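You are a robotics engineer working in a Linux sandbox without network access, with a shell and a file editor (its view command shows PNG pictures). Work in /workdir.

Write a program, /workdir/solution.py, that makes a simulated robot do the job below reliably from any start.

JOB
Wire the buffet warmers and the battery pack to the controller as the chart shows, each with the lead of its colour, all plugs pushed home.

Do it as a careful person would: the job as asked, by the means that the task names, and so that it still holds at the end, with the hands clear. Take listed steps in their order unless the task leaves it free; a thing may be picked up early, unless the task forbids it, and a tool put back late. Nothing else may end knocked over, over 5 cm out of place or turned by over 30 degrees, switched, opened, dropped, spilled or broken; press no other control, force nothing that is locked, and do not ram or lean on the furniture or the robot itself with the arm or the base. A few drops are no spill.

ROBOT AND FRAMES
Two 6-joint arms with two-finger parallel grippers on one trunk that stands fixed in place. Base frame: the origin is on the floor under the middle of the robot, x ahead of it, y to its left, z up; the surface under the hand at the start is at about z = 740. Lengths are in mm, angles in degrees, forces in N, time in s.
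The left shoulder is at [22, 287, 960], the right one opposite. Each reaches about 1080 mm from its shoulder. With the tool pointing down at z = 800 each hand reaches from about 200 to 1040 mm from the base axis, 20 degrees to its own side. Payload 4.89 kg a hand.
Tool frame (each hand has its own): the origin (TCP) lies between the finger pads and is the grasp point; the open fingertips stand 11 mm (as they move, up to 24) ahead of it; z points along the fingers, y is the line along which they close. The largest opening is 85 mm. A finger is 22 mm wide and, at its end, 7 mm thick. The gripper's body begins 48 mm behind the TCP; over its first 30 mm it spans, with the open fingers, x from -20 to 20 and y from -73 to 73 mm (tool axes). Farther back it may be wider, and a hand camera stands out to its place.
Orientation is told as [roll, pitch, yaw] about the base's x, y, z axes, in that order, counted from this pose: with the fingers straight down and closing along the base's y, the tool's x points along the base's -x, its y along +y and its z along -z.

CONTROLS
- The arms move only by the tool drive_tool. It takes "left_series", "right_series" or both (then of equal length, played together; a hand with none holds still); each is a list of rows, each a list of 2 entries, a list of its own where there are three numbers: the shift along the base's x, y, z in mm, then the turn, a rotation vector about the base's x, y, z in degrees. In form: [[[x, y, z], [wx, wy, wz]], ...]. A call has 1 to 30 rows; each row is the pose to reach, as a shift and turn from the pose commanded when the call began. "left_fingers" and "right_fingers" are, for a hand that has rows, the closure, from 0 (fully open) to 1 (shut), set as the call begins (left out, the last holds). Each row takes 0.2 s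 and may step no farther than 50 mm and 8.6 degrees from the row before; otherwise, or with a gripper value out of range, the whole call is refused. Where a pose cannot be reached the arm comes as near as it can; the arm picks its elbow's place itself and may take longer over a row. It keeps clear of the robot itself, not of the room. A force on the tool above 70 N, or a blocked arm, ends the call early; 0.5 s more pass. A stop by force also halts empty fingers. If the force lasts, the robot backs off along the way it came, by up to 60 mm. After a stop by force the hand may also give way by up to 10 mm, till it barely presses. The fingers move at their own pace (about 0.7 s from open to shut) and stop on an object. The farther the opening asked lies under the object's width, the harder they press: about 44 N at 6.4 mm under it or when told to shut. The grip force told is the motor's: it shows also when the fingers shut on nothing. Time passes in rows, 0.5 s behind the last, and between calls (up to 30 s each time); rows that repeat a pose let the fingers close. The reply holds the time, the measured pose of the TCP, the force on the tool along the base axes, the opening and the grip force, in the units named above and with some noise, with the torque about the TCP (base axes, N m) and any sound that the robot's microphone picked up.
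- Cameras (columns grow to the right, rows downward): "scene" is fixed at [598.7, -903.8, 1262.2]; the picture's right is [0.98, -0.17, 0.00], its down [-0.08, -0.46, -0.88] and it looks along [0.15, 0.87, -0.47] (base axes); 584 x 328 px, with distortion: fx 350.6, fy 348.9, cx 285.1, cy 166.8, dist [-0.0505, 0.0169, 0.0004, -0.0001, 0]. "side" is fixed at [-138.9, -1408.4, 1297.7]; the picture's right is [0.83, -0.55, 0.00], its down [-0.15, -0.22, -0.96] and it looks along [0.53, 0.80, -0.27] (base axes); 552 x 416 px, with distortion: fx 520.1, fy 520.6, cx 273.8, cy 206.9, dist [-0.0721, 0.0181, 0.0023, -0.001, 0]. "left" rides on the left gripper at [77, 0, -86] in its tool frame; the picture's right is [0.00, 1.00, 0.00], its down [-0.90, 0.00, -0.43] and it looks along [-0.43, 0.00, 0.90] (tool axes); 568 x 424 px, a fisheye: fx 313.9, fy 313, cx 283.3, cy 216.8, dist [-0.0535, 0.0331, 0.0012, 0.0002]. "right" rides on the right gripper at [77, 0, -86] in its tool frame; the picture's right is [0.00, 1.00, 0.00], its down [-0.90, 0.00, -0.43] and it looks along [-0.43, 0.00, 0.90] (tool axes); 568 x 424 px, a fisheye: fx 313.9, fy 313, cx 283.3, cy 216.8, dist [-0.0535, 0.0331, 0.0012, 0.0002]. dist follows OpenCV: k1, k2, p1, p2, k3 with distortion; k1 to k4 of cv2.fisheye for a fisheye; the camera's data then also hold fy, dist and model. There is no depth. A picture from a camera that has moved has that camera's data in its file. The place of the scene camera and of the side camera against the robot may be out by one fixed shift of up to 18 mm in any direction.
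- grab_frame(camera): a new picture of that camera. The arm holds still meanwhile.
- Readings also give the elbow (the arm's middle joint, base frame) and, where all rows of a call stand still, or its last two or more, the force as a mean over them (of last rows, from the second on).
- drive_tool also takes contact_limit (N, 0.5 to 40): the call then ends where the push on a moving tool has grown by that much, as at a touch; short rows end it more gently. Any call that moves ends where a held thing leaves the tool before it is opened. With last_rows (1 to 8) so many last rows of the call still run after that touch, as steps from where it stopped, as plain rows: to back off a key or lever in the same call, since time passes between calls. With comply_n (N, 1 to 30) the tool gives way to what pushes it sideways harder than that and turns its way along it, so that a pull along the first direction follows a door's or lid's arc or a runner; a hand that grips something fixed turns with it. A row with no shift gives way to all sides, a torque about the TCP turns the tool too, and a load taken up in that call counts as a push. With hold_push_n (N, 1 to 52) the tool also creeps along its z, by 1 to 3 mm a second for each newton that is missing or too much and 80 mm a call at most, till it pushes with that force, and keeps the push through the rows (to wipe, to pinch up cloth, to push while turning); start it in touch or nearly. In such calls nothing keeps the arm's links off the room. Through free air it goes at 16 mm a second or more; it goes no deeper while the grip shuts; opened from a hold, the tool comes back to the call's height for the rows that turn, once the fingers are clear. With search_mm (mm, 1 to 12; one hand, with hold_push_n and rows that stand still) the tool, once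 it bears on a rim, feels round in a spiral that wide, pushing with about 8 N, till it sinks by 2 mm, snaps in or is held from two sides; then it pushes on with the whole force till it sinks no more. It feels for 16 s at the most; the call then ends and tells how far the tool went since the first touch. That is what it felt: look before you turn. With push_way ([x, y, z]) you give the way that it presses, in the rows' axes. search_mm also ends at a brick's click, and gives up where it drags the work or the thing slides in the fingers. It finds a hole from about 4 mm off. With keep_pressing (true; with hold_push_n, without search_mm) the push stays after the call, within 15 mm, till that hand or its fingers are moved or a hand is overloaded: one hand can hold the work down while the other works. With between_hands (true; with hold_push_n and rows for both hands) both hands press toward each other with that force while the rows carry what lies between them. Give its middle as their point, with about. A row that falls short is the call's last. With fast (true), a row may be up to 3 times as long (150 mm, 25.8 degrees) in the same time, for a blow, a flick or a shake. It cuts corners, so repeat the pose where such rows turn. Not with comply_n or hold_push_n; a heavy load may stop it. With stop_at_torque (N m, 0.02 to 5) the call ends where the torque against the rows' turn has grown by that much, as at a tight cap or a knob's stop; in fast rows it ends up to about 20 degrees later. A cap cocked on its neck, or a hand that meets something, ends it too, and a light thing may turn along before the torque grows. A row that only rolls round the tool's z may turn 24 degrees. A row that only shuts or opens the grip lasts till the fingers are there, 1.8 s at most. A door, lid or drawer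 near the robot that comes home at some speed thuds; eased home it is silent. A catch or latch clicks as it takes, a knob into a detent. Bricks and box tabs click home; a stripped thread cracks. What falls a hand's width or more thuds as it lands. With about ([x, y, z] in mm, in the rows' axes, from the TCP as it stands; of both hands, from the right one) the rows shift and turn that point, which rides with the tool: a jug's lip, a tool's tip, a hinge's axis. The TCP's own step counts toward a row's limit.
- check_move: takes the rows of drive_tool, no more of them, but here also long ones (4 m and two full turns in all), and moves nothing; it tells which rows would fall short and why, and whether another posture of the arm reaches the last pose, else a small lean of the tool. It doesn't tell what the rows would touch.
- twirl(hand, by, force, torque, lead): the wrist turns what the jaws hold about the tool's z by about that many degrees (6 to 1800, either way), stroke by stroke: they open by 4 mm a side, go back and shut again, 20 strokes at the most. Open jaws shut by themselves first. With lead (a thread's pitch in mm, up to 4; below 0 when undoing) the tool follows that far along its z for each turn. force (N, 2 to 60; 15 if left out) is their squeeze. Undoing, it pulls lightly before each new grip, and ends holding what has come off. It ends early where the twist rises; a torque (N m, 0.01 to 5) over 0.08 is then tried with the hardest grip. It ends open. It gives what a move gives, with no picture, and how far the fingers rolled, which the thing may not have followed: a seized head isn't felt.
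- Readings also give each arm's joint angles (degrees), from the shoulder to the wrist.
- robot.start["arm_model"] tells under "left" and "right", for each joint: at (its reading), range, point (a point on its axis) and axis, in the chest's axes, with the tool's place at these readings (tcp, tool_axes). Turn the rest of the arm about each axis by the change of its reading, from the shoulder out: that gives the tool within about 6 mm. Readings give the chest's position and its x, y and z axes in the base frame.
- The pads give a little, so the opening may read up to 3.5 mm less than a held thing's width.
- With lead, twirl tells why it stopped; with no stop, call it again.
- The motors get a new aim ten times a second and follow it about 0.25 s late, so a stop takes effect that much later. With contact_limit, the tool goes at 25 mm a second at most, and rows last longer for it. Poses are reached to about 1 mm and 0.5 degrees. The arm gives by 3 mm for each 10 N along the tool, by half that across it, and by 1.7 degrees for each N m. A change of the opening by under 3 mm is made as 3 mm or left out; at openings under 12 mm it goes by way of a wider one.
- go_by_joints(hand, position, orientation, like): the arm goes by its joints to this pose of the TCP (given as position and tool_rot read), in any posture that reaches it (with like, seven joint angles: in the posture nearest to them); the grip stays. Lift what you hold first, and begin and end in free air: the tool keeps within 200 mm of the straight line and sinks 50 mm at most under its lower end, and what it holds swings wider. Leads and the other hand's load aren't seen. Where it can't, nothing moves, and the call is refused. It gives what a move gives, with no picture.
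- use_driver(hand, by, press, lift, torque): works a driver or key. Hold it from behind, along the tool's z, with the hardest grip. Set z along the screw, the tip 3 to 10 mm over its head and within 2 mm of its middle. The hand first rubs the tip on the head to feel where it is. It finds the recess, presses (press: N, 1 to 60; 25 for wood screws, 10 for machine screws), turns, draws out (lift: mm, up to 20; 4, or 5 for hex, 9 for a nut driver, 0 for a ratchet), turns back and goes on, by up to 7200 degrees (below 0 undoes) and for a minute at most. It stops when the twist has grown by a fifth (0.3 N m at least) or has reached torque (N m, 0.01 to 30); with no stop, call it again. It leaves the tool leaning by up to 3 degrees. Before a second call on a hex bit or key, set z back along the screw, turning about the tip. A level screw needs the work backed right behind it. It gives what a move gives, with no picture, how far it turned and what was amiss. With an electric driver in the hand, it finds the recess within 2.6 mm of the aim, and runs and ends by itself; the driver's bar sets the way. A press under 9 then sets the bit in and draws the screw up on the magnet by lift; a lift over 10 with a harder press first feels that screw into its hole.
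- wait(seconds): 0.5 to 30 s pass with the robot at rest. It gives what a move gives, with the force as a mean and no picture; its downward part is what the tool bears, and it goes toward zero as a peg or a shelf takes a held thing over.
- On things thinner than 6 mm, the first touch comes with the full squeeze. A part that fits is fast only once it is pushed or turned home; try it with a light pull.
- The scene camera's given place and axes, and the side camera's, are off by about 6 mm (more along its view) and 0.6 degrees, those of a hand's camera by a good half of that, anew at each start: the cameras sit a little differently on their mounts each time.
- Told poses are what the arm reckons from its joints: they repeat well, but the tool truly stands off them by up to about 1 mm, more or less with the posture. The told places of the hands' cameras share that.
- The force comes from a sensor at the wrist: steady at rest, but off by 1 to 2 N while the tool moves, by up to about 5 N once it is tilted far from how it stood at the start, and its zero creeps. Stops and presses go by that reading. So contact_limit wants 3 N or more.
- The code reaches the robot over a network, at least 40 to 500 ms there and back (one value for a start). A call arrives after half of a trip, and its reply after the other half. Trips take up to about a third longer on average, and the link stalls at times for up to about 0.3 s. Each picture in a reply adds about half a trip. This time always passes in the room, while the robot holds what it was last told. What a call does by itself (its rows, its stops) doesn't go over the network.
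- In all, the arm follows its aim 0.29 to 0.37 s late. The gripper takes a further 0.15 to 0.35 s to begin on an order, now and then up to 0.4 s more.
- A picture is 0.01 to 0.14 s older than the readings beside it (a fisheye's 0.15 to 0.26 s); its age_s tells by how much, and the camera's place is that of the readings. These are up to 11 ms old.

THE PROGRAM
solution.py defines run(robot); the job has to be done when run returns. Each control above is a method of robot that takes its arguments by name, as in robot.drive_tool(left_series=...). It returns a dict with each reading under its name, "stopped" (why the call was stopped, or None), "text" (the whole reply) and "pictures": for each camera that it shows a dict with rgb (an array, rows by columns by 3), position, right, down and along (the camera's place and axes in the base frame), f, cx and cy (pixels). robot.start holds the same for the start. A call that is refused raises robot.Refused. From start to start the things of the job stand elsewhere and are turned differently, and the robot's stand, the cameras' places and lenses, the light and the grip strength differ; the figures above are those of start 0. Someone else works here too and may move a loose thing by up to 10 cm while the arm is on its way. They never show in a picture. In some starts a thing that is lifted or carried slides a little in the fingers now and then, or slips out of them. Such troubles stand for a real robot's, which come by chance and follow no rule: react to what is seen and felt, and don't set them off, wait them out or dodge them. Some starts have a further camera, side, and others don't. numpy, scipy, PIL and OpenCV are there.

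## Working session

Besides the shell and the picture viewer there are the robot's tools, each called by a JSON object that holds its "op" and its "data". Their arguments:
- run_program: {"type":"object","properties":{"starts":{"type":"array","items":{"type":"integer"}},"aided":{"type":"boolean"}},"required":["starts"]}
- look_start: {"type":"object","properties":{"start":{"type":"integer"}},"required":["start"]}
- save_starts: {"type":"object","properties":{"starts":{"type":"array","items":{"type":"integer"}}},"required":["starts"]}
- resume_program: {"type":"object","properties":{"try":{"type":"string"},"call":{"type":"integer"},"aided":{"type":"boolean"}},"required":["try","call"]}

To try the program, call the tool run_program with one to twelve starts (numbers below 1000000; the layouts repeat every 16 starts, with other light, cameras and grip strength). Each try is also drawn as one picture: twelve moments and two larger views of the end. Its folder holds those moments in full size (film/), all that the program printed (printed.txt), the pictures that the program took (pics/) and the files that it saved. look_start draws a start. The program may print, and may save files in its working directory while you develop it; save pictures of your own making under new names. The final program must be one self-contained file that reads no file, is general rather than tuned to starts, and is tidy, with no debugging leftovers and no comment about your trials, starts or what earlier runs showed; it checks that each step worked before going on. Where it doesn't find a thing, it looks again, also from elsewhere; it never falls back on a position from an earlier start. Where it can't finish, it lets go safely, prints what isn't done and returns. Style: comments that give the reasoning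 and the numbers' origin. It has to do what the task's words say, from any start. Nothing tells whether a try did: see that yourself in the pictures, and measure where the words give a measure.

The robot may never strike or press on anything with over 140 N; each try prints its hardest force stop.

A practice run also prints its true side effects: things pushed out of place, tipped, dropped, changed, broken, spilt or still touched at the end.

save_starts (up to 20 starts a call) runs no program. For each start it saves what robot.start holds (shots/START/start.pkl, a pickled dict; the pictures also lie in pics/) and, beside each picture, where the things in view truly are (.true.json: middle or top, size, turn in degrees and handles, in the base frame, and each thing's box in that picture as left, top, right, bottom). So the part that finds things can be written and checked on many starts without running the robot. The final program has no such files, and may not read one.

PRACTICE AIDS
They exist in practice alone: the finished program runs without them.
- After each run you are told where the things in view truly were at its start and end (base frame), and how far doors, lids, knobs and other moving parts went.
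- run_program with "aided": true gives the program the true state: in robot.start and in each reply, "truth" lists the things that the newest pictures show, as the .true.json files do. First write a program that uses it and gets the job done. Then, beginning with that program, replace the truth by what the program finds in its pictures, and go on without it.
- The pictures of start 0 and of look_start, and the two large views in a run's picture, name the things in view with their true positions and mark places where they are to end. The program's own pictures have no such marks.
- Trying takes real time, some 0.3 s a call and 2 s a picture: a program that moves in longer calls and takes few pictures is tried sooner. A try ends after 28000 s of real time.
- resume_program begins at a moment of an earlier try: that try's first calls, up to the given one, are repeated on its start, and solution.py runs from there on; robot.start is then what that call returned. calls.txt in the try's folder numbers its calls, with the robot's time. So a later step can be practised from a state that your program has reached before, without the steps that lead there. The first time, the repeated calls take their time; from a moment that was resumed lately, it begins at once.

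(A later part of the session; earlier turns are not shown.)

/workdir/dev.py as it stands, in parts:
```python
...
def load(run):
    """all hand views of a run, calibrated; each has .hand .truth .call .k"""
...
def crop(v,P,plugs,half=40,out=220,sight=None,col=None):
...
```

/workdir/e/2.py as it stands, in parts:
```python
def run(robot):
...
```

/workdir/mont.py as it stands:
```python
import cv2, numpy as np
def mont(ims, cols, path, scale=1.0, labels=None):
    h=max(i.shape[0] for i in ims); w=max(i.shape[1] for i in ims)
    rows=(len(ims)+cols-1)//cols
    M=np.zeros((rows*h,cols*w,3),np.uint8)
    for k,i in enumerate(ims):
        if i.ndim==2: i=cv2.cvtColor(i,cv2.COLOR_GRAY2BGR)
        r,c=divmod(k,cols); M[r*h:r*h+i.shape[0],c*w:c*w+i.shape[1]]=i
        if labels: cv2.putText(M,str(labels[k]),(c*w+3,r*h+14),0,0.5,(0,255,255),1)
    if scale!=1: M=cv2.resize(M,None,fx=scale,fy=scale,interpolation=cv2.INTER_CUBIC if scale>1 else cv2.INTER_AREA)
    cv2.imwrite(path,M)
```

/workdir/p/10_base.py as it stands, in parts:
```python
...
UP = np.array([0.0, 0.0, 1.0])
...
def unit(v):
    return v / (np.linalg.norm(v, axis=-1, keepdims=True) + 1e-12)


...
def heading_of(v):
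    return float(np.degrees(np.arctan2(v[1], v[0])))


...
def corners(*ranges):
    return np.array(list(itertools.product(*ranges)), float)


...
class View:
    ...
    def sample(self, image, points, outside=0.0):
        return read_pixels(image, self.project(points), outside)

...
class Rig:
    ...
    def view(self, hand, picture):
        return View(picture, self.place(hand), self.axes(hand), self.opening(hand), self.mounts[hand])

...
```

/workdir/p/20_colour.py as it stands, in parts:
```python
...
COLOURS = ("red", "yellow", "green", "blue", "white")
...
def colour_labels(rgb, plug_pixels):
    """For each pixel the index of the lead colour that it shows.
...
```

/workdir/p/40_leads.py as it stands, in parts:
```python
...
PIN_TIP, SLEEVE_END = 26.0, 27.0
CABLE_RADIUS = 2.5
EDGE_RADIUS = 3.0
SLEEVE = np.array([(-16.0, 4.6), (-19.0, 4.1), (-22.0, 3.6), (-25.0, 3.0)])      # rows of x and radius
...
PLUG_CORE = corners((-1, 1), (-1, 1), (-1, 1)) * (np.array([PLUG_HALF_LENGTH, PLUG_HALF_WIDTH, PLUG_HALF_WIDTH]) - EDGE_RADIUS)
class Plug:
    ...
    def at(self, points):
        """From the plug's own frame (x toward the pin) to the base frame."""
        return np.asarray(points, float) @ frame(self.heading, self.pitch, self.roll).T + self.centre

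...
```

```bash
cd /workdir && cat >> p/40_leads.py <<'E'


def held_plug(view, expected):
    """The plug between the jaws, and how well it shows (0 to 1).

    The jaws fix all but its pitch and its place along and across the fingers. The
    camera, behind and above, sees the pitch as the body's length, and the place but
    for the depth; a slide is taken to have gone downward.
    """
    left, scale = view.tool[:, 1], view.scale(expected.centre)
    upward = unit(np.cross(expected.centre - view.place, left))
    steps = np.arange(-34.0, 26.0, 0.25), np.arange(-6.0, 6.1, 0.25)
    window = expected.centre + steps[0][:, None, None] * upward + steps[1][:, None] * left
    if expected.colour == "white":      # lighter than the table, and than the dark boxes that it goes to
        seen = view.sample(np.float32(view.rgb.min(2)), window)
        lit = np.median(seen[abs(steps[0]) < 6][:, abs(steps[1]) < 3])
        dark = np.percentile(seen, 15)
        seen = np.clip((seen - dark) / max(lit - dark, 20.0) * 2 - 0.5, 0, 1)
    else:
        seen = view.sample(np.float32(colour_labels(view.rgb, 20 * scale) == COLOURS.index(expected.colour)), window)
    ball = unit(corners((-1, 0, 1), (-1, 0, 1), (-1, 0, 1)))
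    parts = [(PLUG_CORE[:, None] + EDGE_RADIUS * ball).reshape(-1, 3)]
    parts += [np.vstack([(x, 0, 0) + r * ball for x, r in stations])
              for stations in (SLEEVE, ((-SLEEVE_END, CABLE_RADIUS), (-50.0, CABLE_RADIUS)))]
    along = np.cross(left, upward)

    def unlike(plug):
        drawn = np.zeros(seen.shape, np.uint8)
        for part in parts:
            rays = plug.at(part) - view.place
            flat = view.place - expected.centre + rays * (((expected.centre - view.place) @ along) / (rays @ along))[:, None]
            cells = np.c_[flat @ left - steps[1][0], flat @ upward - steps[0][0]] / 0.25
            cv2.fillConvexPoly(drawn, cv2.convexHull(np.int32(np.round(cells))), 1)
        return abs(drawn - seen).sum() / drawn.sum()

    best = np.zeros(2)
    for grid in (corners(np.arange(-10, 8.1, 1.5), np.arange(-36, 37, 6)), corners(np.arange(-1.2, 1.3, 0.3), np.arange(-5, 5.1, 1))):
        trials = [Plug(expected.colour, expected.centre + rise * UP, expected.heading, expected.pitch + pitch) for rise, pitch in best + grid]
        faults = np.array([unlike(trial) for trial in trials])
        k = np.argmin(faults + abs(best + grid)[:, 1] / 600)
        best = best + grid[k]
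    held_plug.seen = seen  # note
    return trials[k], 1.0 - faults[k]
E
cat >> dev.py <<'E'
import re
def load2(run):
    """runs of the full program: mounts from the log"""
    d=f'/workdir/runs/{run}'; L=open(d+'/log.txt').read()
    M={h:(np.array(eval(m)),0) for h,m in re.findall(r'mount (\w+) (\[.*?\])',L)}
    cf=f'/workdir/v/mount_{run.split("start")[1]}.pkl'
    if M: pickle.dump(M,open(cf,'wb'))
    return load(run)
E
cat > t15.py <<'E'
from dev import *
V,c,r=load2('012_start0'); ims=[]
for k,col,car,lean in ((22,'red',(-.3,0,20.7),14.6),(92,'blue',(-1.4,0,20.9),14.4),(105,'blue',(-.7,0,21.9),15),(112,'green',(-.9,0,20.8),15.7),(119,'green',(-1.3,0,17),15.7),(126,'white',(-.2,0,20.9),16.5),(136,'white',(-.4,0,20.7),15.3),(143,'yellow',(2.1,0,19.7),14.7),(162,'yellow',(-5.5,0,17.8),26.9)):
    v=V[k]; tilt=np.degrees(np.arccos(-v.tool[2,2])); e=Plug(col,v.tcp+v.tool@car,heading_of(v.tool[:,1])-90,tilt-lean)
    t0=time.time(); p,q=held_plug(v,e)
    T=min([t for t in v.truth if t['name']==col+' plug'],key=lambda t:np.linalg.norm(t['centre']-e.centre))
    print(col,p.centre-e.centre,round(p.pitch),round(q,2),'truth',T['centre']-e.centre,T['tilt'],T['foot_top_z'],'%.2f'%(time.time()-t0))
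    ims.append(np.hstack([crop(v,e.centre,[p],30,300),cv2.cvtColor(cv2.resize(np.uint8(held_plug.seen[::-1,::-1]*255),(60,300)),8)]))
mont(ims,5,'v/a.png')
E
python t15.py
```

```text
red [0.  0.  0.5] 0 0.94 truth [-0.4 -0.2 -0.2] 90 [800.0, 814.0] 0.09
blue [ 0.  0. -1.] -1 0.82 truth [-0.1 -0.2  0.1] 90 [800.0, 814.0] 0.07
blue [ 0.  0. -1.] 0 0.86 truth [-0.2 -0.3  0.2] 90 [800.0, 815.0] 0.07
green [ 0.  0. -1.] -1 0.93 truth [-1.3  0.3 -0.1] 90 [800.0, 814.0] 0.07
green [0.  0.  0.5] 0 0.95 truth [-0.8  0.1 -0.1] 90 [800.0, 814.0] 0.07
white [0.  0.  1.4] 1 0.65 truth [0.7 0.2 0.3] 90 [800.0, 814.0] 0.04
white [  0.    0.  -10.6] -15 0.55 truth [-0.4  0.6 -0.4] 90 [799.0, 813.0] 0.04
yellow [ 0.   0.  -1.9] 1 0.92 truth [-1.   0.1 -1.5] 98 [795.0, 815.0] 0.07
yellow [  0.    0.  -10.3] 0 0.7 truth [ 0.7  0.3 -2. ] 85 [796.0, 814.0] 0.07
```

View /workdir/v/a.png

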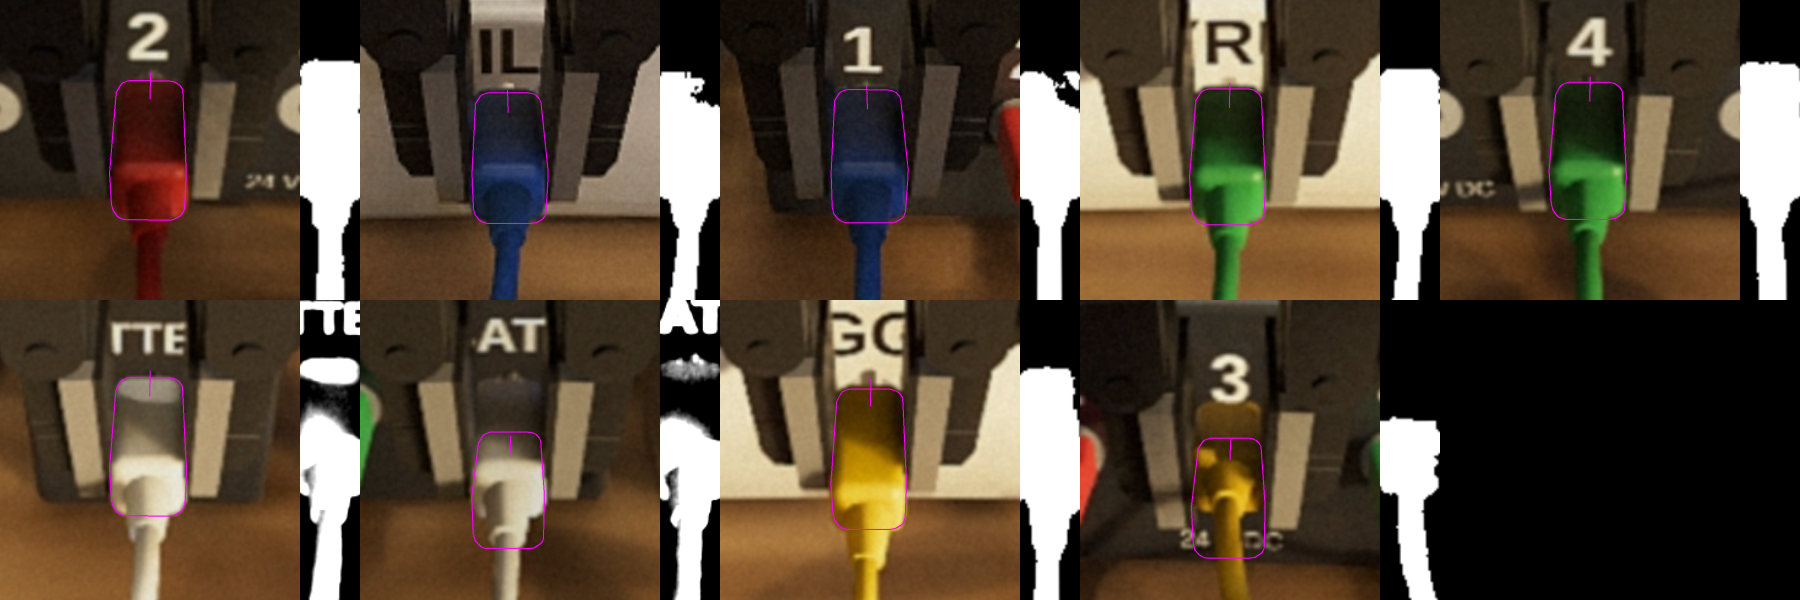

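```bash
cd /workdir && ls && cat build.sh && wc -l p/*.py && cat p/10_base.py
```

```text
X.pkl
build.sh
dev.py
e
mont.py
p
pics
runs
shots
show.py
solution.py
src
start0
t1.py
t10.py
t11.py
t12.py
t13.py
t14.py
t15.py
t2.py
t3.py
t4.py
t5.py
t6.py
t7.py
t8.py
t9.py
v
cd /workdir; cat p/[0-9]*.py p/dev_footer.py > solution.py && python -c "import solution"
  301 p/10_base.py
   42 p/20_colour.py
  150 p/30_sockets.py
  270 p/40_leads.py
   74 p/60_grasp.py
  313 p/70_job.py
   33 p/collect.py
   36 p/dev_footer.py
 1219 total
import itertools
from collections import Counter, namedtuple

import cv2
import numpy as np
from scipy import ndimage
from scipy.optimize import least_squares
from scipy.sparse.csgraph import connected_components, dijkstra
from scipy.spatial import cKDTree
from scipy.spatial.transform import Rotation

HANDS = ("left", "right")
SIDE = {"left": 1.0, "right": -1.0}
UP = np.array([0.0, 0.0, 1.0])
TOOL_DOWN = np.diag([-1.0, 1.0, -1.0])

# The gripper and its camera, from the robot's description (mm, degrees).
FULL_OPENING = 85.0
FINGER_TIP = 23.0           # ahead of the TCP at openings of 14 to 30 mm
FINGER_HALF_WIDTH = 11.0
FINGER_THICKNESS = 7.0
CAMERA_PLACE = np.array([77.0, 0.0, -86.0])
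CAMERA_LEAN = 25.5          # the camera looks this far toward the fingers


# ---------------------------------------------------------------- geometry
# The jaws always close level, so a pose is (x, y, z, heading, tilt): the fingers
# point down and lean by the tilt toward the heading, and the camera trails behind.

def unit(v):
    return v / (np.linalg.norm(v, axis=-1, keepdims=True) + 1e-12)


def way(heading):
    return np.array([np.cos(np.radians(heading)), np.sin(np.radians(heading)), 0.0])


def heading_of(v):
    return float(np.degrees(np.arctan2(v[1], v[0])))


def wrapped(angle):
    return (angle + 180.0) % 360.0 - 180.0


def frame(heading, pitch=0.0, roll=0.0):
    """Axes (ahead, left, up) as columns; a positive pitch raises the nose."""
    return Rotation.from_euler("ZYX", [heading, -pitch, roll], degrees=True).as_matrix()


def tool_axes(pose):
    return frame(pose[3], pose[4]) @ TOOL_DOWN


def pose_for(point, heading, tilt, carried=(0.0, 0.0, 0.0)):
    """The pose that puts `carried`, a point of the tool frame, at `point`."""
    axes = frame(heading, tilt) @ TOOL_DOWN
    return np.r_[np.asarray(point, float) - axes @ carried, heading, tilt]


def shifted(pose, shift):
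    return np.r_[pose[:3] + shift, pose[3:]]


def corners(*ranges):
    return np.array(list(itertools.product(*ranges)), float)


class Arm:
    """Closed-form reach of one arm, with its lengths taken from the arm model."""

    def __init__(self, start, hand):
        model = start["arm_model"][hand]
        chest = np.array(start["chest axes"])
        points = np.array(model["point"]) @ chest + start["chest position"]
        axes = np.array(model["axis"]) @ chest
        tcp = np.array(model["tcp"]) @ chest + start["chest position"]
        normal = axes[1] * np.sign(np.cross(tcp - points[0], axes[1])[2])
        self.base = points[0]
        self.offset = (points[5] - self.base) @ normal
        self.length = sum(np.linalg.norm(np.cross(points[k + 1] - points[k], normal)) for k in (2, 3))
        self.wrist_link = abs((points[6] - points[5]) @ axes[5])
        self.hand_length = abs((tcp - points[5]) @ axes[6])

    def _wrist(self, pose):
        return pose[:3] - self.hand_length * tool_axes(pose)[:, 2] - self.base

    def plane(self, pose):
        """Heading of the upright plane in which the upper arm and the forearm lie."""
        wrist = self._wrist(pose)
        return heading_of(wrist) - np.degrees(np.arcsin(np.clip(self.offset / np.hypot(*wrist[:2]), -1, 1)))

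    def unwound(self, pose):
        """The same pose, its heading counted so that the last joint stays in range."""
        plane = self.plane(pose)
        return np.r_[pose[:3], plane + wrapped(pose[3] - plane), pose[4]]

    def spare(self, pose):
        """Reach left over in mm; negative where the pose should not be asked for."""
        plane = self.plane(pose)
        normal, axes = way(plane + 90), tool_axes(pose)
        link = unit(np.cross(axes[:, 2], normal))
        if -axes[:, 0] @ link < np.cos(np.radians(168)):    # the last joint ends at 175
            return -100.0
        span = np.linalg.norm(self._wrist(pose) - self.offset * normal - self.wrist_link * link)
        return self.length - 12.0 - span    # 12 mm short of straight bends the elbow by 20


# ---------------------------------------------------------------- pictures

class View:
    """One picture of a hand's fisheye camera, with the hand's pose at that moment."""

    def __init__(self, picture, tcp, axes, opening, mount=np.zeros(6)):
        self.rgb = np.ascontiguousarray(picture["rgb"], np.uint8)
        self.tcp, self.tool, self.opening = tcp, axes, opening
        self.focal = np.array([picture["f"], picture["fy"]])
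        self.middle = np.array([picture["cx"], picture["cy"]])
        self.lens = np.r_[picture["dist"][3::-1], 1.0]
        u, _, vt = np.linalg.svd(np.array([picture["right"], picture["down"], picture["along"]]).T)
        self.place, self.axes = np.array(picture["position"], float), u @ vt
        self.correct(mount)

    def correct(self, mount):
        """Apply the mount's error: a shift and a turn in the camera's own axes."""
        self.place = self.place + self.axes @ mount[:3]
        self.axes = self.axes @ Rotation.from_rotvec(mount[3:], degrees=True).as_matrix()

    def project(self, points):
        q = (points - self.place) @ self.axes
        off = np.hypot(q[..., 0], q[..., 1]) + 1e-9
        angle = np.arctan2(off, q[..., 2])
        radius = angle * np.polyval(self.lens, angle * angle)
        return q[..., :2] * (radius / off)[..., None] * self.focal + self.middle

    def rays(self, pixels):
        flat = (pixels - self.middle) / self.focal
        radius = np.linalg.norm(flat, axis=-1, keepdims=True) + 1e-12
        angle = radius
        for _ in range(8):
            angle = radius / np.polyval(self.lens, angle * angle)
        return np.concatenate([flat * np.sin(angle) / radius, np.cos(angle)], -1) @ self.axes.T

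    def on_level(self, pixels, z):
        rays = self.rays(pixels)
        return self.place + rays * (z - self.place[2]) / np.minimum(rays[..., 2:], -1e-3)

    def scale(self, points):
        """Pixels per mm at these points."""
        return self.focal[0] / np.linalg.norm(points - self.place, axis=-1)

    def sample(self, image, points, outside=0.0):
        return read_pixels(image, self.project(points), outside)

    def outline(self, blocks):
        """Mask of convex blocks, each given by its corners."""
        mask = np.zeros(self.rgb.shape[:2], np.uint8)
        share = np.linspace(0, 1, 7)[:, None, None, None]
        for block in blocks:
            # The lens bends straight edges, so points between the corners are drawn too.
            points = (block[:, None] * share + block[None] * (1 - share)).reshape(-1, 3)
            points = points[unit(points - self.place) @ self.axes[:, 2] > 0.1]
            if len(points) > 2:
                cv2.fillConvexPoly(mask, cv2.convexHull(np.round(self.project(points)).astype(np.int32)), 1)
        return mask > 0

    def hand_mask(self):
        """Where the own pads, links and palm fill the picture (traced from its pictures)."""
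        gap = self.opening / 2
        tip = 22.0 - 13.0 * (self.opening / FULL_OPENING) ** 2.5
        blocks = [corners((-21, 21), (-45, 45), (-90, -63))]
        for side in (1, -1):
            pad = corners((-12, 12), (gap, gap + 8), (tip - 40, tip))
            back = np.vstack([corners((-8, 8), (gap + 7, gap + 15), (tip - 8,)),
                              corners((-13, 13), (gap, gap + 25), (tip - 42,))])
            links = np.vstack([corners((-19, 19), (gap, gap + 32), (tip - 41,)), corners((-19, 19), (6, 80), (-82,))])
            blocks += [block * (1, side, 1) for block in (pad, back, links)]
        return self.outline([block @ self.tool.T + self.tcp for block in blocks])


def read_pixels(image, pixels, outside=0.0):
    return ndimage.map_coordinates(image, [pixels[..., 1], pixels[..., 0]], output=np.float32, order=1, cval=outside)


def find_mount(views):
    """The camera's error on its mount, from pictures of the room in differing poses.

    Two rays to the same speck must meet. The mount is the shift and turn for which
    they miss least. Returns it with the standard error of its shift (mm).
    """
    sift, specks = cv2.SIFT_create(contrastThreshold=0.02), []
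    for view in views:
        free = cv2.erode(np.uint8(~view.hand_mask()), np.ones((15, 15), np.uint8))
        spots, looks = sift.detectAndCompute(cv2.cvtColor(view.rgb, cv2.COLOR_RGB2GRAY), free)
        specks.append((view.rays(np.array([s.pt for s in spots]).reshape(-1, 2)) @ view.axes, looks))
    pairs = [(i, j, specks[i][0][best.queryIdx], specks[j][0][best.trainIdx])
             for i, j in itertools.combinations(range(len(views)), 2)
             if min(len(specks[i][0]), len(specks[j][0])) > 1
             and np.linalg.norm(views[i].place - views[j].place) > 30
             for best, second in cv2.BFMatcher().knnMatch(specks[i][1], specks[j][1], k=2)
             if best.distance < 0.75 * second.distance]
    if len(pairs) < 100:
        return np.zeros(6), np.inf
    first, second, rays_a, rays_b = (np.array(column) for column in zip(*pairs))
    told_axes, told_places = np.array([v.axes for v in views]), np.array([v.place for v in views])

    def misses(mount):
        axes = told_axes @ Rotation.from_rotvec(mount[3:], degrees=True).as_matrix()
        places = told_places + told_axes @ mount[:3]
        a, b = np.einsum("nij,nj->ni", axes[first], rays_a), np.einsum("nij,nj->ni", axes[second], rays_b)
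        base = places[second] - places[first]
        across_a, across_b = np.cross(base, a), np.cross(base, b)
        return views[0].focal[0] * (across_a * b).sum(1) / np.sqrt((across_a ** 2 + across_b ** 2).sum(1))

    mount = np.zeros(6)
    for gate in (20.0, 8.0, 3.0, 1.5):      # pixels; false matches drop out step by step
        kept = abs(misses(mount)) < gate
        if kept.sum() < 50:
            return np.zeros(6), np.inf
        fit = least_squares(lambda m: misses(m)[kept], mount, loss="cauchy", f_scale=gate / 4)
        mount = fit.x
    return mount, np.sqrt(np.trace(np.linalg.pinv(fit.jac.T @ fit.jac)[:3, :3])) * np.std(fit.fun)


# ---------------------------------------------------------------- the robot

class Rig:
    """The robot's controls in terms of absolute poses."""

    def __init__(self, robot):
        self.robot, self.reading = robot, robot.start
        self.arms = {hand: Arm(robot.start, hand) for hand in HANDS}
        self.mounts = {hand: np.zeros(6) for hand in HANDS}

    def place(self, hand):
        return np.array(self.reading[hand + "_position"], float)

    def axes(self, hand):
        return Rotation.from_euler("xyz", self.reading[hand + "_tool_rot"], degrees=True).as_matrix() @ TOOL_DOWN

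    def pose(self, hand):
        _, pitch, yaw = self.reading[hand + "_tool_rot"]
        return np.r_[self.place(hand), yaw, -pitch]

    def force(self, hand):
        return np.array(self.reading[hand + "_contact_force"], float)

    def opening(self, hand):
        return float(self.reading[hand + "_gripper_width"])

    def heard(self, sound):
        return any(line.startswith("heard") and sound in line for line in self.reading["text"].splitlines())

    def view(self, hand, picture):
        return View(picture, self.place(hand), self.axes(hand), self.opening(hand), self.mounts[hand])

    def look(self, hand):
        return self.view(hand, self.robot.grab_frame(camera=hand)["pictures"][hand])

    def drive(self, **arguments):
        """Returns whether the call ran to its end."""
        self.reading = self.robot.drive_tool(**arguments)
        return not self.reading["stopped"]

    def move_both(self, goals, step=40.0, opening=None, settle=3, **options):
        """Straight moves of one or both hands; `step` is mm per row.

        The arm lags by up to 0.37 s and a picture by 0.26 s more, so `settle` rows of
        standing still follow where the next thing is a picture or a precise reading.
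        """
        paths = {h: (self.arms[h].unwound(self.pose(h)), self.arms[h].unwound(np.asarray(goal, float)))
                 for h, goal in goals.items()}
        count = max(max(np.linalg.norm((b - a)[:3]) / step, np.linalg.norm((b - a)[3:]) / 7.0, 1.0)
                    for a, b in paths.values())
        shares = np.r_[np.linspace(0, 1, int(np.ceil(count)) + 1)[1:], np.ones(settle)]
        if len(shares) > 30:
            halfway = {h: (a + b) / 2 for h, (a, b) in paths.items()}
            return (self.move_both(halfway, step, opening, 0, **options)
                    and all(np.linalg.norm(self.place(h) - halfway[h][:3]) < 20 for h in goals)
                    and self.move_both(goals, step, None, settle, **options))
        for hand, (a, b) in paths.items():
            poses = a + shares[:, None] * (b - a)
            turns = Rotation.from_matrix([tool_axes(p) @ self.axes(hand).T for p in poses]).as_rotvec(degrees=True)
            options[hand + "_series"] = np.stack([poses[:, :3] - a[:3], turns], 1).tolist()
            if opening is not None:
                options[hand + "_fingers"] = 1.0 - opening / FULL_OPENING
        return self.drive(**options)

    def move(self, hand, goal, **options):
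        return self.move_both({hand: goal}, **options)

    def nudge(self, hand, shift=(0.0, 0.0, 0.0), rows=1, settle=2, **options):
        """Shift the aim, not the measured pose: under load the arm gives and the two differ."""
        shares = np.r_[np.arange(1, rows + 1) / rows, np.ones(settle)]
        options[hand + "_series"] = [[(share * np.asarray(shift)).tolist(), [0.0, 0.0, 0.0]] for share in shares]
        return self.drive(**options)

    def grip(self, hand, opening):
        """Set the jaws and wait out their delay of up to 0.75 s. Returns the opening."""
        self.nudge(hand, settle=5, **{hand + "_fingers": 1.0 - opening / FULL_OPENING})
        return self.opening(hand)
```

```bash
cd /workdir && cat p/20_colour.py p/30_sockets.py
```

```text
# ---------------------------------------------------------------- colours

COLOURS = ("red", "yellow", "green", "blue", "white")
NOTHING = -1                # the label of a pixel that shows no lead


def swell(mask, pixels):
    return cv2.dilate(np.uint8(mask), np.ones((2 * pixels + 1,) * 2, np.uint8)) > 0


def holding(weak, strong):
    """The patches of `weak` that hold a few pixels of `strong`."""
    patches, count = ndimage.label(weak, np.ones((3, 3)))
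    return (np.bincount(patches[weak & strong], minlength=count + 1) >= 4)[patches]


def colour_labels(rgb, plug_pixels):
    """For each pixel the index of the lead colour that it shows.

    In the table's browns, as in any grey, green is 0.37 of red plus 0.63 of blue, but
    for the camera's cast. As a share of the brightness, red leads lie 0.25 under that,
    yellow ones 0.25 and green ones 0.5 over it; half of this falls on their edges.
    White is told from a gleam on the wood by being no wider than a plug.
    """
    smooth = cv2.GaussianBlur(rgb.astype(np.float32), (0, 0), 0.6)
    r, g, b = cv2.split(smooth)
    bright = smooth.max(2) + 6.0
    vivid = 1.0 - smooth.min(2) / (bright - 5.0)
    excess = (g - 0.37 * r - 0.63 * b) / bright
    excess -= np.median(excess[r >= np.median(r)])
    around = cv2.morphologyEx(b, cv2.MORPH_OPEN, np.ones((int(1.6 * plug_pixels) | 1,) * 2, np.uint8))
    blue = holding((b - r) / bright > 0.10, (b - r) / bright > 0.30) & (b > g)
    green = holding((g > r) & (g > b) & (excess > 0.17), (excess > 0.28) & (g > 1.2 * r))
    red = holding((excess < -0.13) & (r > 1.3 * b) & (bright > 35), (excess < -0.19) & (bright > 55))
    # A blurred edge between green and brown looks yellow, between blue and brown grey.
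    yellow = (excess > 0.10) & (r > 0.93 * g) & (bright > 40) & ~swell(green, 2)
    yellow = holding(yellow, (excess > 0.15) & (vivid > 0.6))
    white = (vivid < 0.40) & (b > 1.45 * around + 14) & ~swell(blue, 1)
    white = holding(white & ~(yellow | red | green), (vivid < 0.33) & (b > 1.7 * around + 20))
    return np.select([red, yellow, green, blue, white], range(5), NOTHING).astype(np.int8)


# ---------------------------------------------------------------- sockets and boxes
# Sizes of the appliances in mm, measured in rectified pictures of them.

SOCKET_HEIGHT = 42.0
RING_RADIUS, HOLE_RADIUS = 9.0, 3.0
PORT_PITCH = 45.0
BOX_DEPTH = 120.0
BOX_FRONT = {"controller": (240.0, 88.0), "warmer": (115.0, 82.0), "battery": (72.0, 102.0)}


class Box:
    """An appliance: `front` is its middle socket, `heading` the way that plugs go in."""

    def __init__(self, kind, front, heading):
        self.kind, self.front, self.heading = kind, np.array(front, float), heading

    def socket(self, offset=0.0):
        return self.front + offset * way(self.heading + 90)

    def limits(self, margin=0.0):
        width, height = BOX_FRONT[self.kind]
        return np.array([(-margin, BOX_DEPTH + margin), (-width / 2 - margin, width / 2 + margin),
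                         (-SOCKET_HEIGHT, height - SOCKET_HEIGHT + margin)])

    def block(self, margin=0.0):
        return corners(*self.limits(margin)) @ frame(self.heading).T + self.front

    def distance(self, points):
        local, (low, high) = (points - self.front) @ frame(self.heading), self.limits().T
        return np.linalg.norm(local - np.clip(local, low, high), axis=-1)

    def hides(self, eye, points):
        start, span = (eye - self.front) @ frame(self.heading), (points - eye) @ frame(self.heading)
        crossings = (self.limits(1.0) - start[:, None]) / (span[..., None] + 1e-9)
        return np.maximum(crossings.min(-1).max(-1), 0) < np.minimum(crossings.max(-1).min(-1), 1)


def face_grid(centre, heading, across, upward):
    """Points of a box's front round `centre`: columns to the right, rows as given."""
    a, u = np.meshgrid(across, upward)
    return np.asarray(centre)[..., None, None, :] + a[..., None] * way(heading - 90) + u[..., None] * UP


def grey(view):
    return cv2.cvtColor(view.rgb, cv2.COLOR_RGB2GRAY).astype(np.float32)


def rings_in(view, level, near=None, within=np.inf, heading=0.0):
    """Empty sockets in one picture, best first, as (likeness, pixel, on a light box).

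    Each dark dot is put at the sockets' height and its surroundings are read in rings
    on an upright face: a socket is a dark hole in an even, light ring, with a darker
    front (controller, battery) or a yet lighter one (warmer) round that.
    """
    image = grey(view)
    log = np.log(image + 20)
    dots = np.max([cv2.GaussianBlur(log, (0, 0), 2 * s) - cv2.GaussianBlur(log, (0, 0), s) for s in (1.3, 2.2, 3.6)], 0)
    rows, columns = np.nonzero((dots == cv2.dilate(dots, np.ones((7, 7)))) & (dots > 0.07) & ~view.hand_mask())
    pixels = np.c_[columns, rows].astype(float)
    points = view.on_level(pixels, level)
    kept = view.scale(points) > 0.6
    if near is not None:
        kept &= np.linalg.norm(points - near, axis=1) < within
    steps = np.arange(-12.0, 12.1, 0.5)
    across, upward = np.meshgrid(steps, steps)
    radius = np.hypot(across, upward)
    found = []
    for point in points[kept]:
        for _ in range(4):      # centre on the hole
            patch = view.sample(image, face_grid(point, heading, steps, steps))
            ring = patch[(radius > 5.2) & (radius < 7.2)]
            hole = patch[radius < 1.6].mean()
            weight = np.clip((hole + np.percentile(ring, 20)) / 2 - patch, 0, None) * (radius < 4.5) + 1e-9
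            point = face_grid(point, heading, np.average(across, weights=weight), np.average(upward, weights=weight))[0, 0]
        front = np.median(patch[(radius > 10.8) & (radius < 12)])
        low, middle = np.percentile(ring, (3, 50))
        if middle - hole < 25 or low - hole < 0.3 * (middle - hole):
            continue
        model = np.select([radius < HOLE_RADIUS, radius < RING_RADIUS], [hole, middle], front).astype(np.float32)
        model = cv2.GaussianBlur(model, (0, 0), 2.0 / view.scale(point))
        likeness = np.corrcoef(model[radius < 12], patch[radius < 12])[0, 1]
        inner = np.corrcoef(model[radius < 8], patch[radius < 8])[0, 1]
        if (likeness + inner) / 2 > 0.55 and all(np.linalg.norm(view.project(point) - f[1]) > 3 for f in found):
            found.append(((likeness + inner) / 2, view.project(point), front > 0.8 * middle))
    return sorted(found, key=lambda f: -f[0])


def meet(views, pixels):
    """The point where the rays of these pixels cross, strays left out; None if they don't."""
    lines = [(view.place, view.rays(pixel)) for view, pixel in zip(views, pixels)]
    while len(lines) > 1:
        across = [np.eye(3) - np.outer(ray, ray) for _, ray in lines]
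        point = np.linalg.lstsq(sum(across), sum(a @ eye for a, (eye, _) in zip(across, lines)), rcond=None)[0]
        misses = [np.linalg.norm(a @ (point - eye)) for a, (eye, _) in zip(across, lines)]
        if max(misses) < 2.5:
            return point
        del lines[np.argmax(misses)]
    return None


def face_heading(views, box):
    """The heading at which the print and the edges of the box's front run level."""
    width, height = BOX_FRONT[box.kind]
    across, upward = np.arange(6 - width / 2, width / 2 - 6), np.arange(-SOCKET_HEIGHT - 3, height - SOCKET_HEIGHT - 4, 0.5)
    headings = np.arange(-40.0, 40.1, 1.0)
    scores = np.zeros(len(headings))
    for view in views:
        image = cv2.GaussianBlur(np.log(grey(view) + 20), (0, 0), 0.7)
        image[swell(view.hand_mask(), 3)] = np.nan
        for k, heading in enumerate(headings):
            patch = view.sample(image, face_grid(box.front, heading, across, upward), np.nan)
            rise = np.tanh(np.nan_to_num(patch[2:] - patch[:-2]) / 0.15)
            scores[k] += (rise.mean(1) ** 2).sum()
    k = int(np.clip(np.argmax(scores), 1, len(scores) - 2))
    before, best, after = scores[k - 1:k + 2]
    return headings[k] + np.clip((before - after) / (2 * (before - 2 * best + after) - 1e-12), -1, 1)


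def empty_sockets(views, table):
    """The rings that show in at least two of the pictures, as (point, on a light box)."""
    level = table + SOCKET_HEIGHT
    sightings = [(view, pixel, light, view.on_level(pixel, level))
                 for view in views for likeness, pixel, light in rings_in(view, level) if likeness > 0.7]
    sockets = []
    while sightings:
        groups = [[s for s in sightings if np.linalg.norm(s[3] - seed[3]) < 14] for seed in sightings]
        group = max(groups, key=len)
        sightings = [s for s in sightings if all(s is not member for member in group)]
        if len({id(s[0]) for s in group}) > 1:
            point = meet([s[0] for s in group], [s[1] for s in group])
            if point is not None and abs(point[2] - level) < 8:
                sockets.append((point, np.mean([s[2] for s in group]) >= 0.5))
    return sockets


def find_boxes(views, table):
    """The appliances from left to right, found by their sockets while all are empty."""
    sockets = empty_sockets(views, table)
    dark = sorted((p for p, light in sockets if not light), key=lambda p: p[1])
    boxes = [Box("warmer", p, 0.0) for p, light in sockets if light]
    boxes += [Box("battery", p, 0.0) for p in dark if sum(np.linalg.norm(p - q) < 1.3 * PORT_PITCH for q in dark) == 1]
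    for box in boxes:
        box.heading = face_heading([v for v in views if v.scale(box.front) > 0.7], box)
    for k in range(len(dark) - 4):
        row = np.array(dark[k:k + 5])
        if np.all(abs(np.linalg.norm(np.diff(row, axis=0), axis=1) - PORT_PITCH) < 5):
            boxes.append(Box("controller", row.mean(0), heading_of(row[4] - row[0]) - 90))
    return sorted(boxes, key=lambda b: -b.front[1])
```

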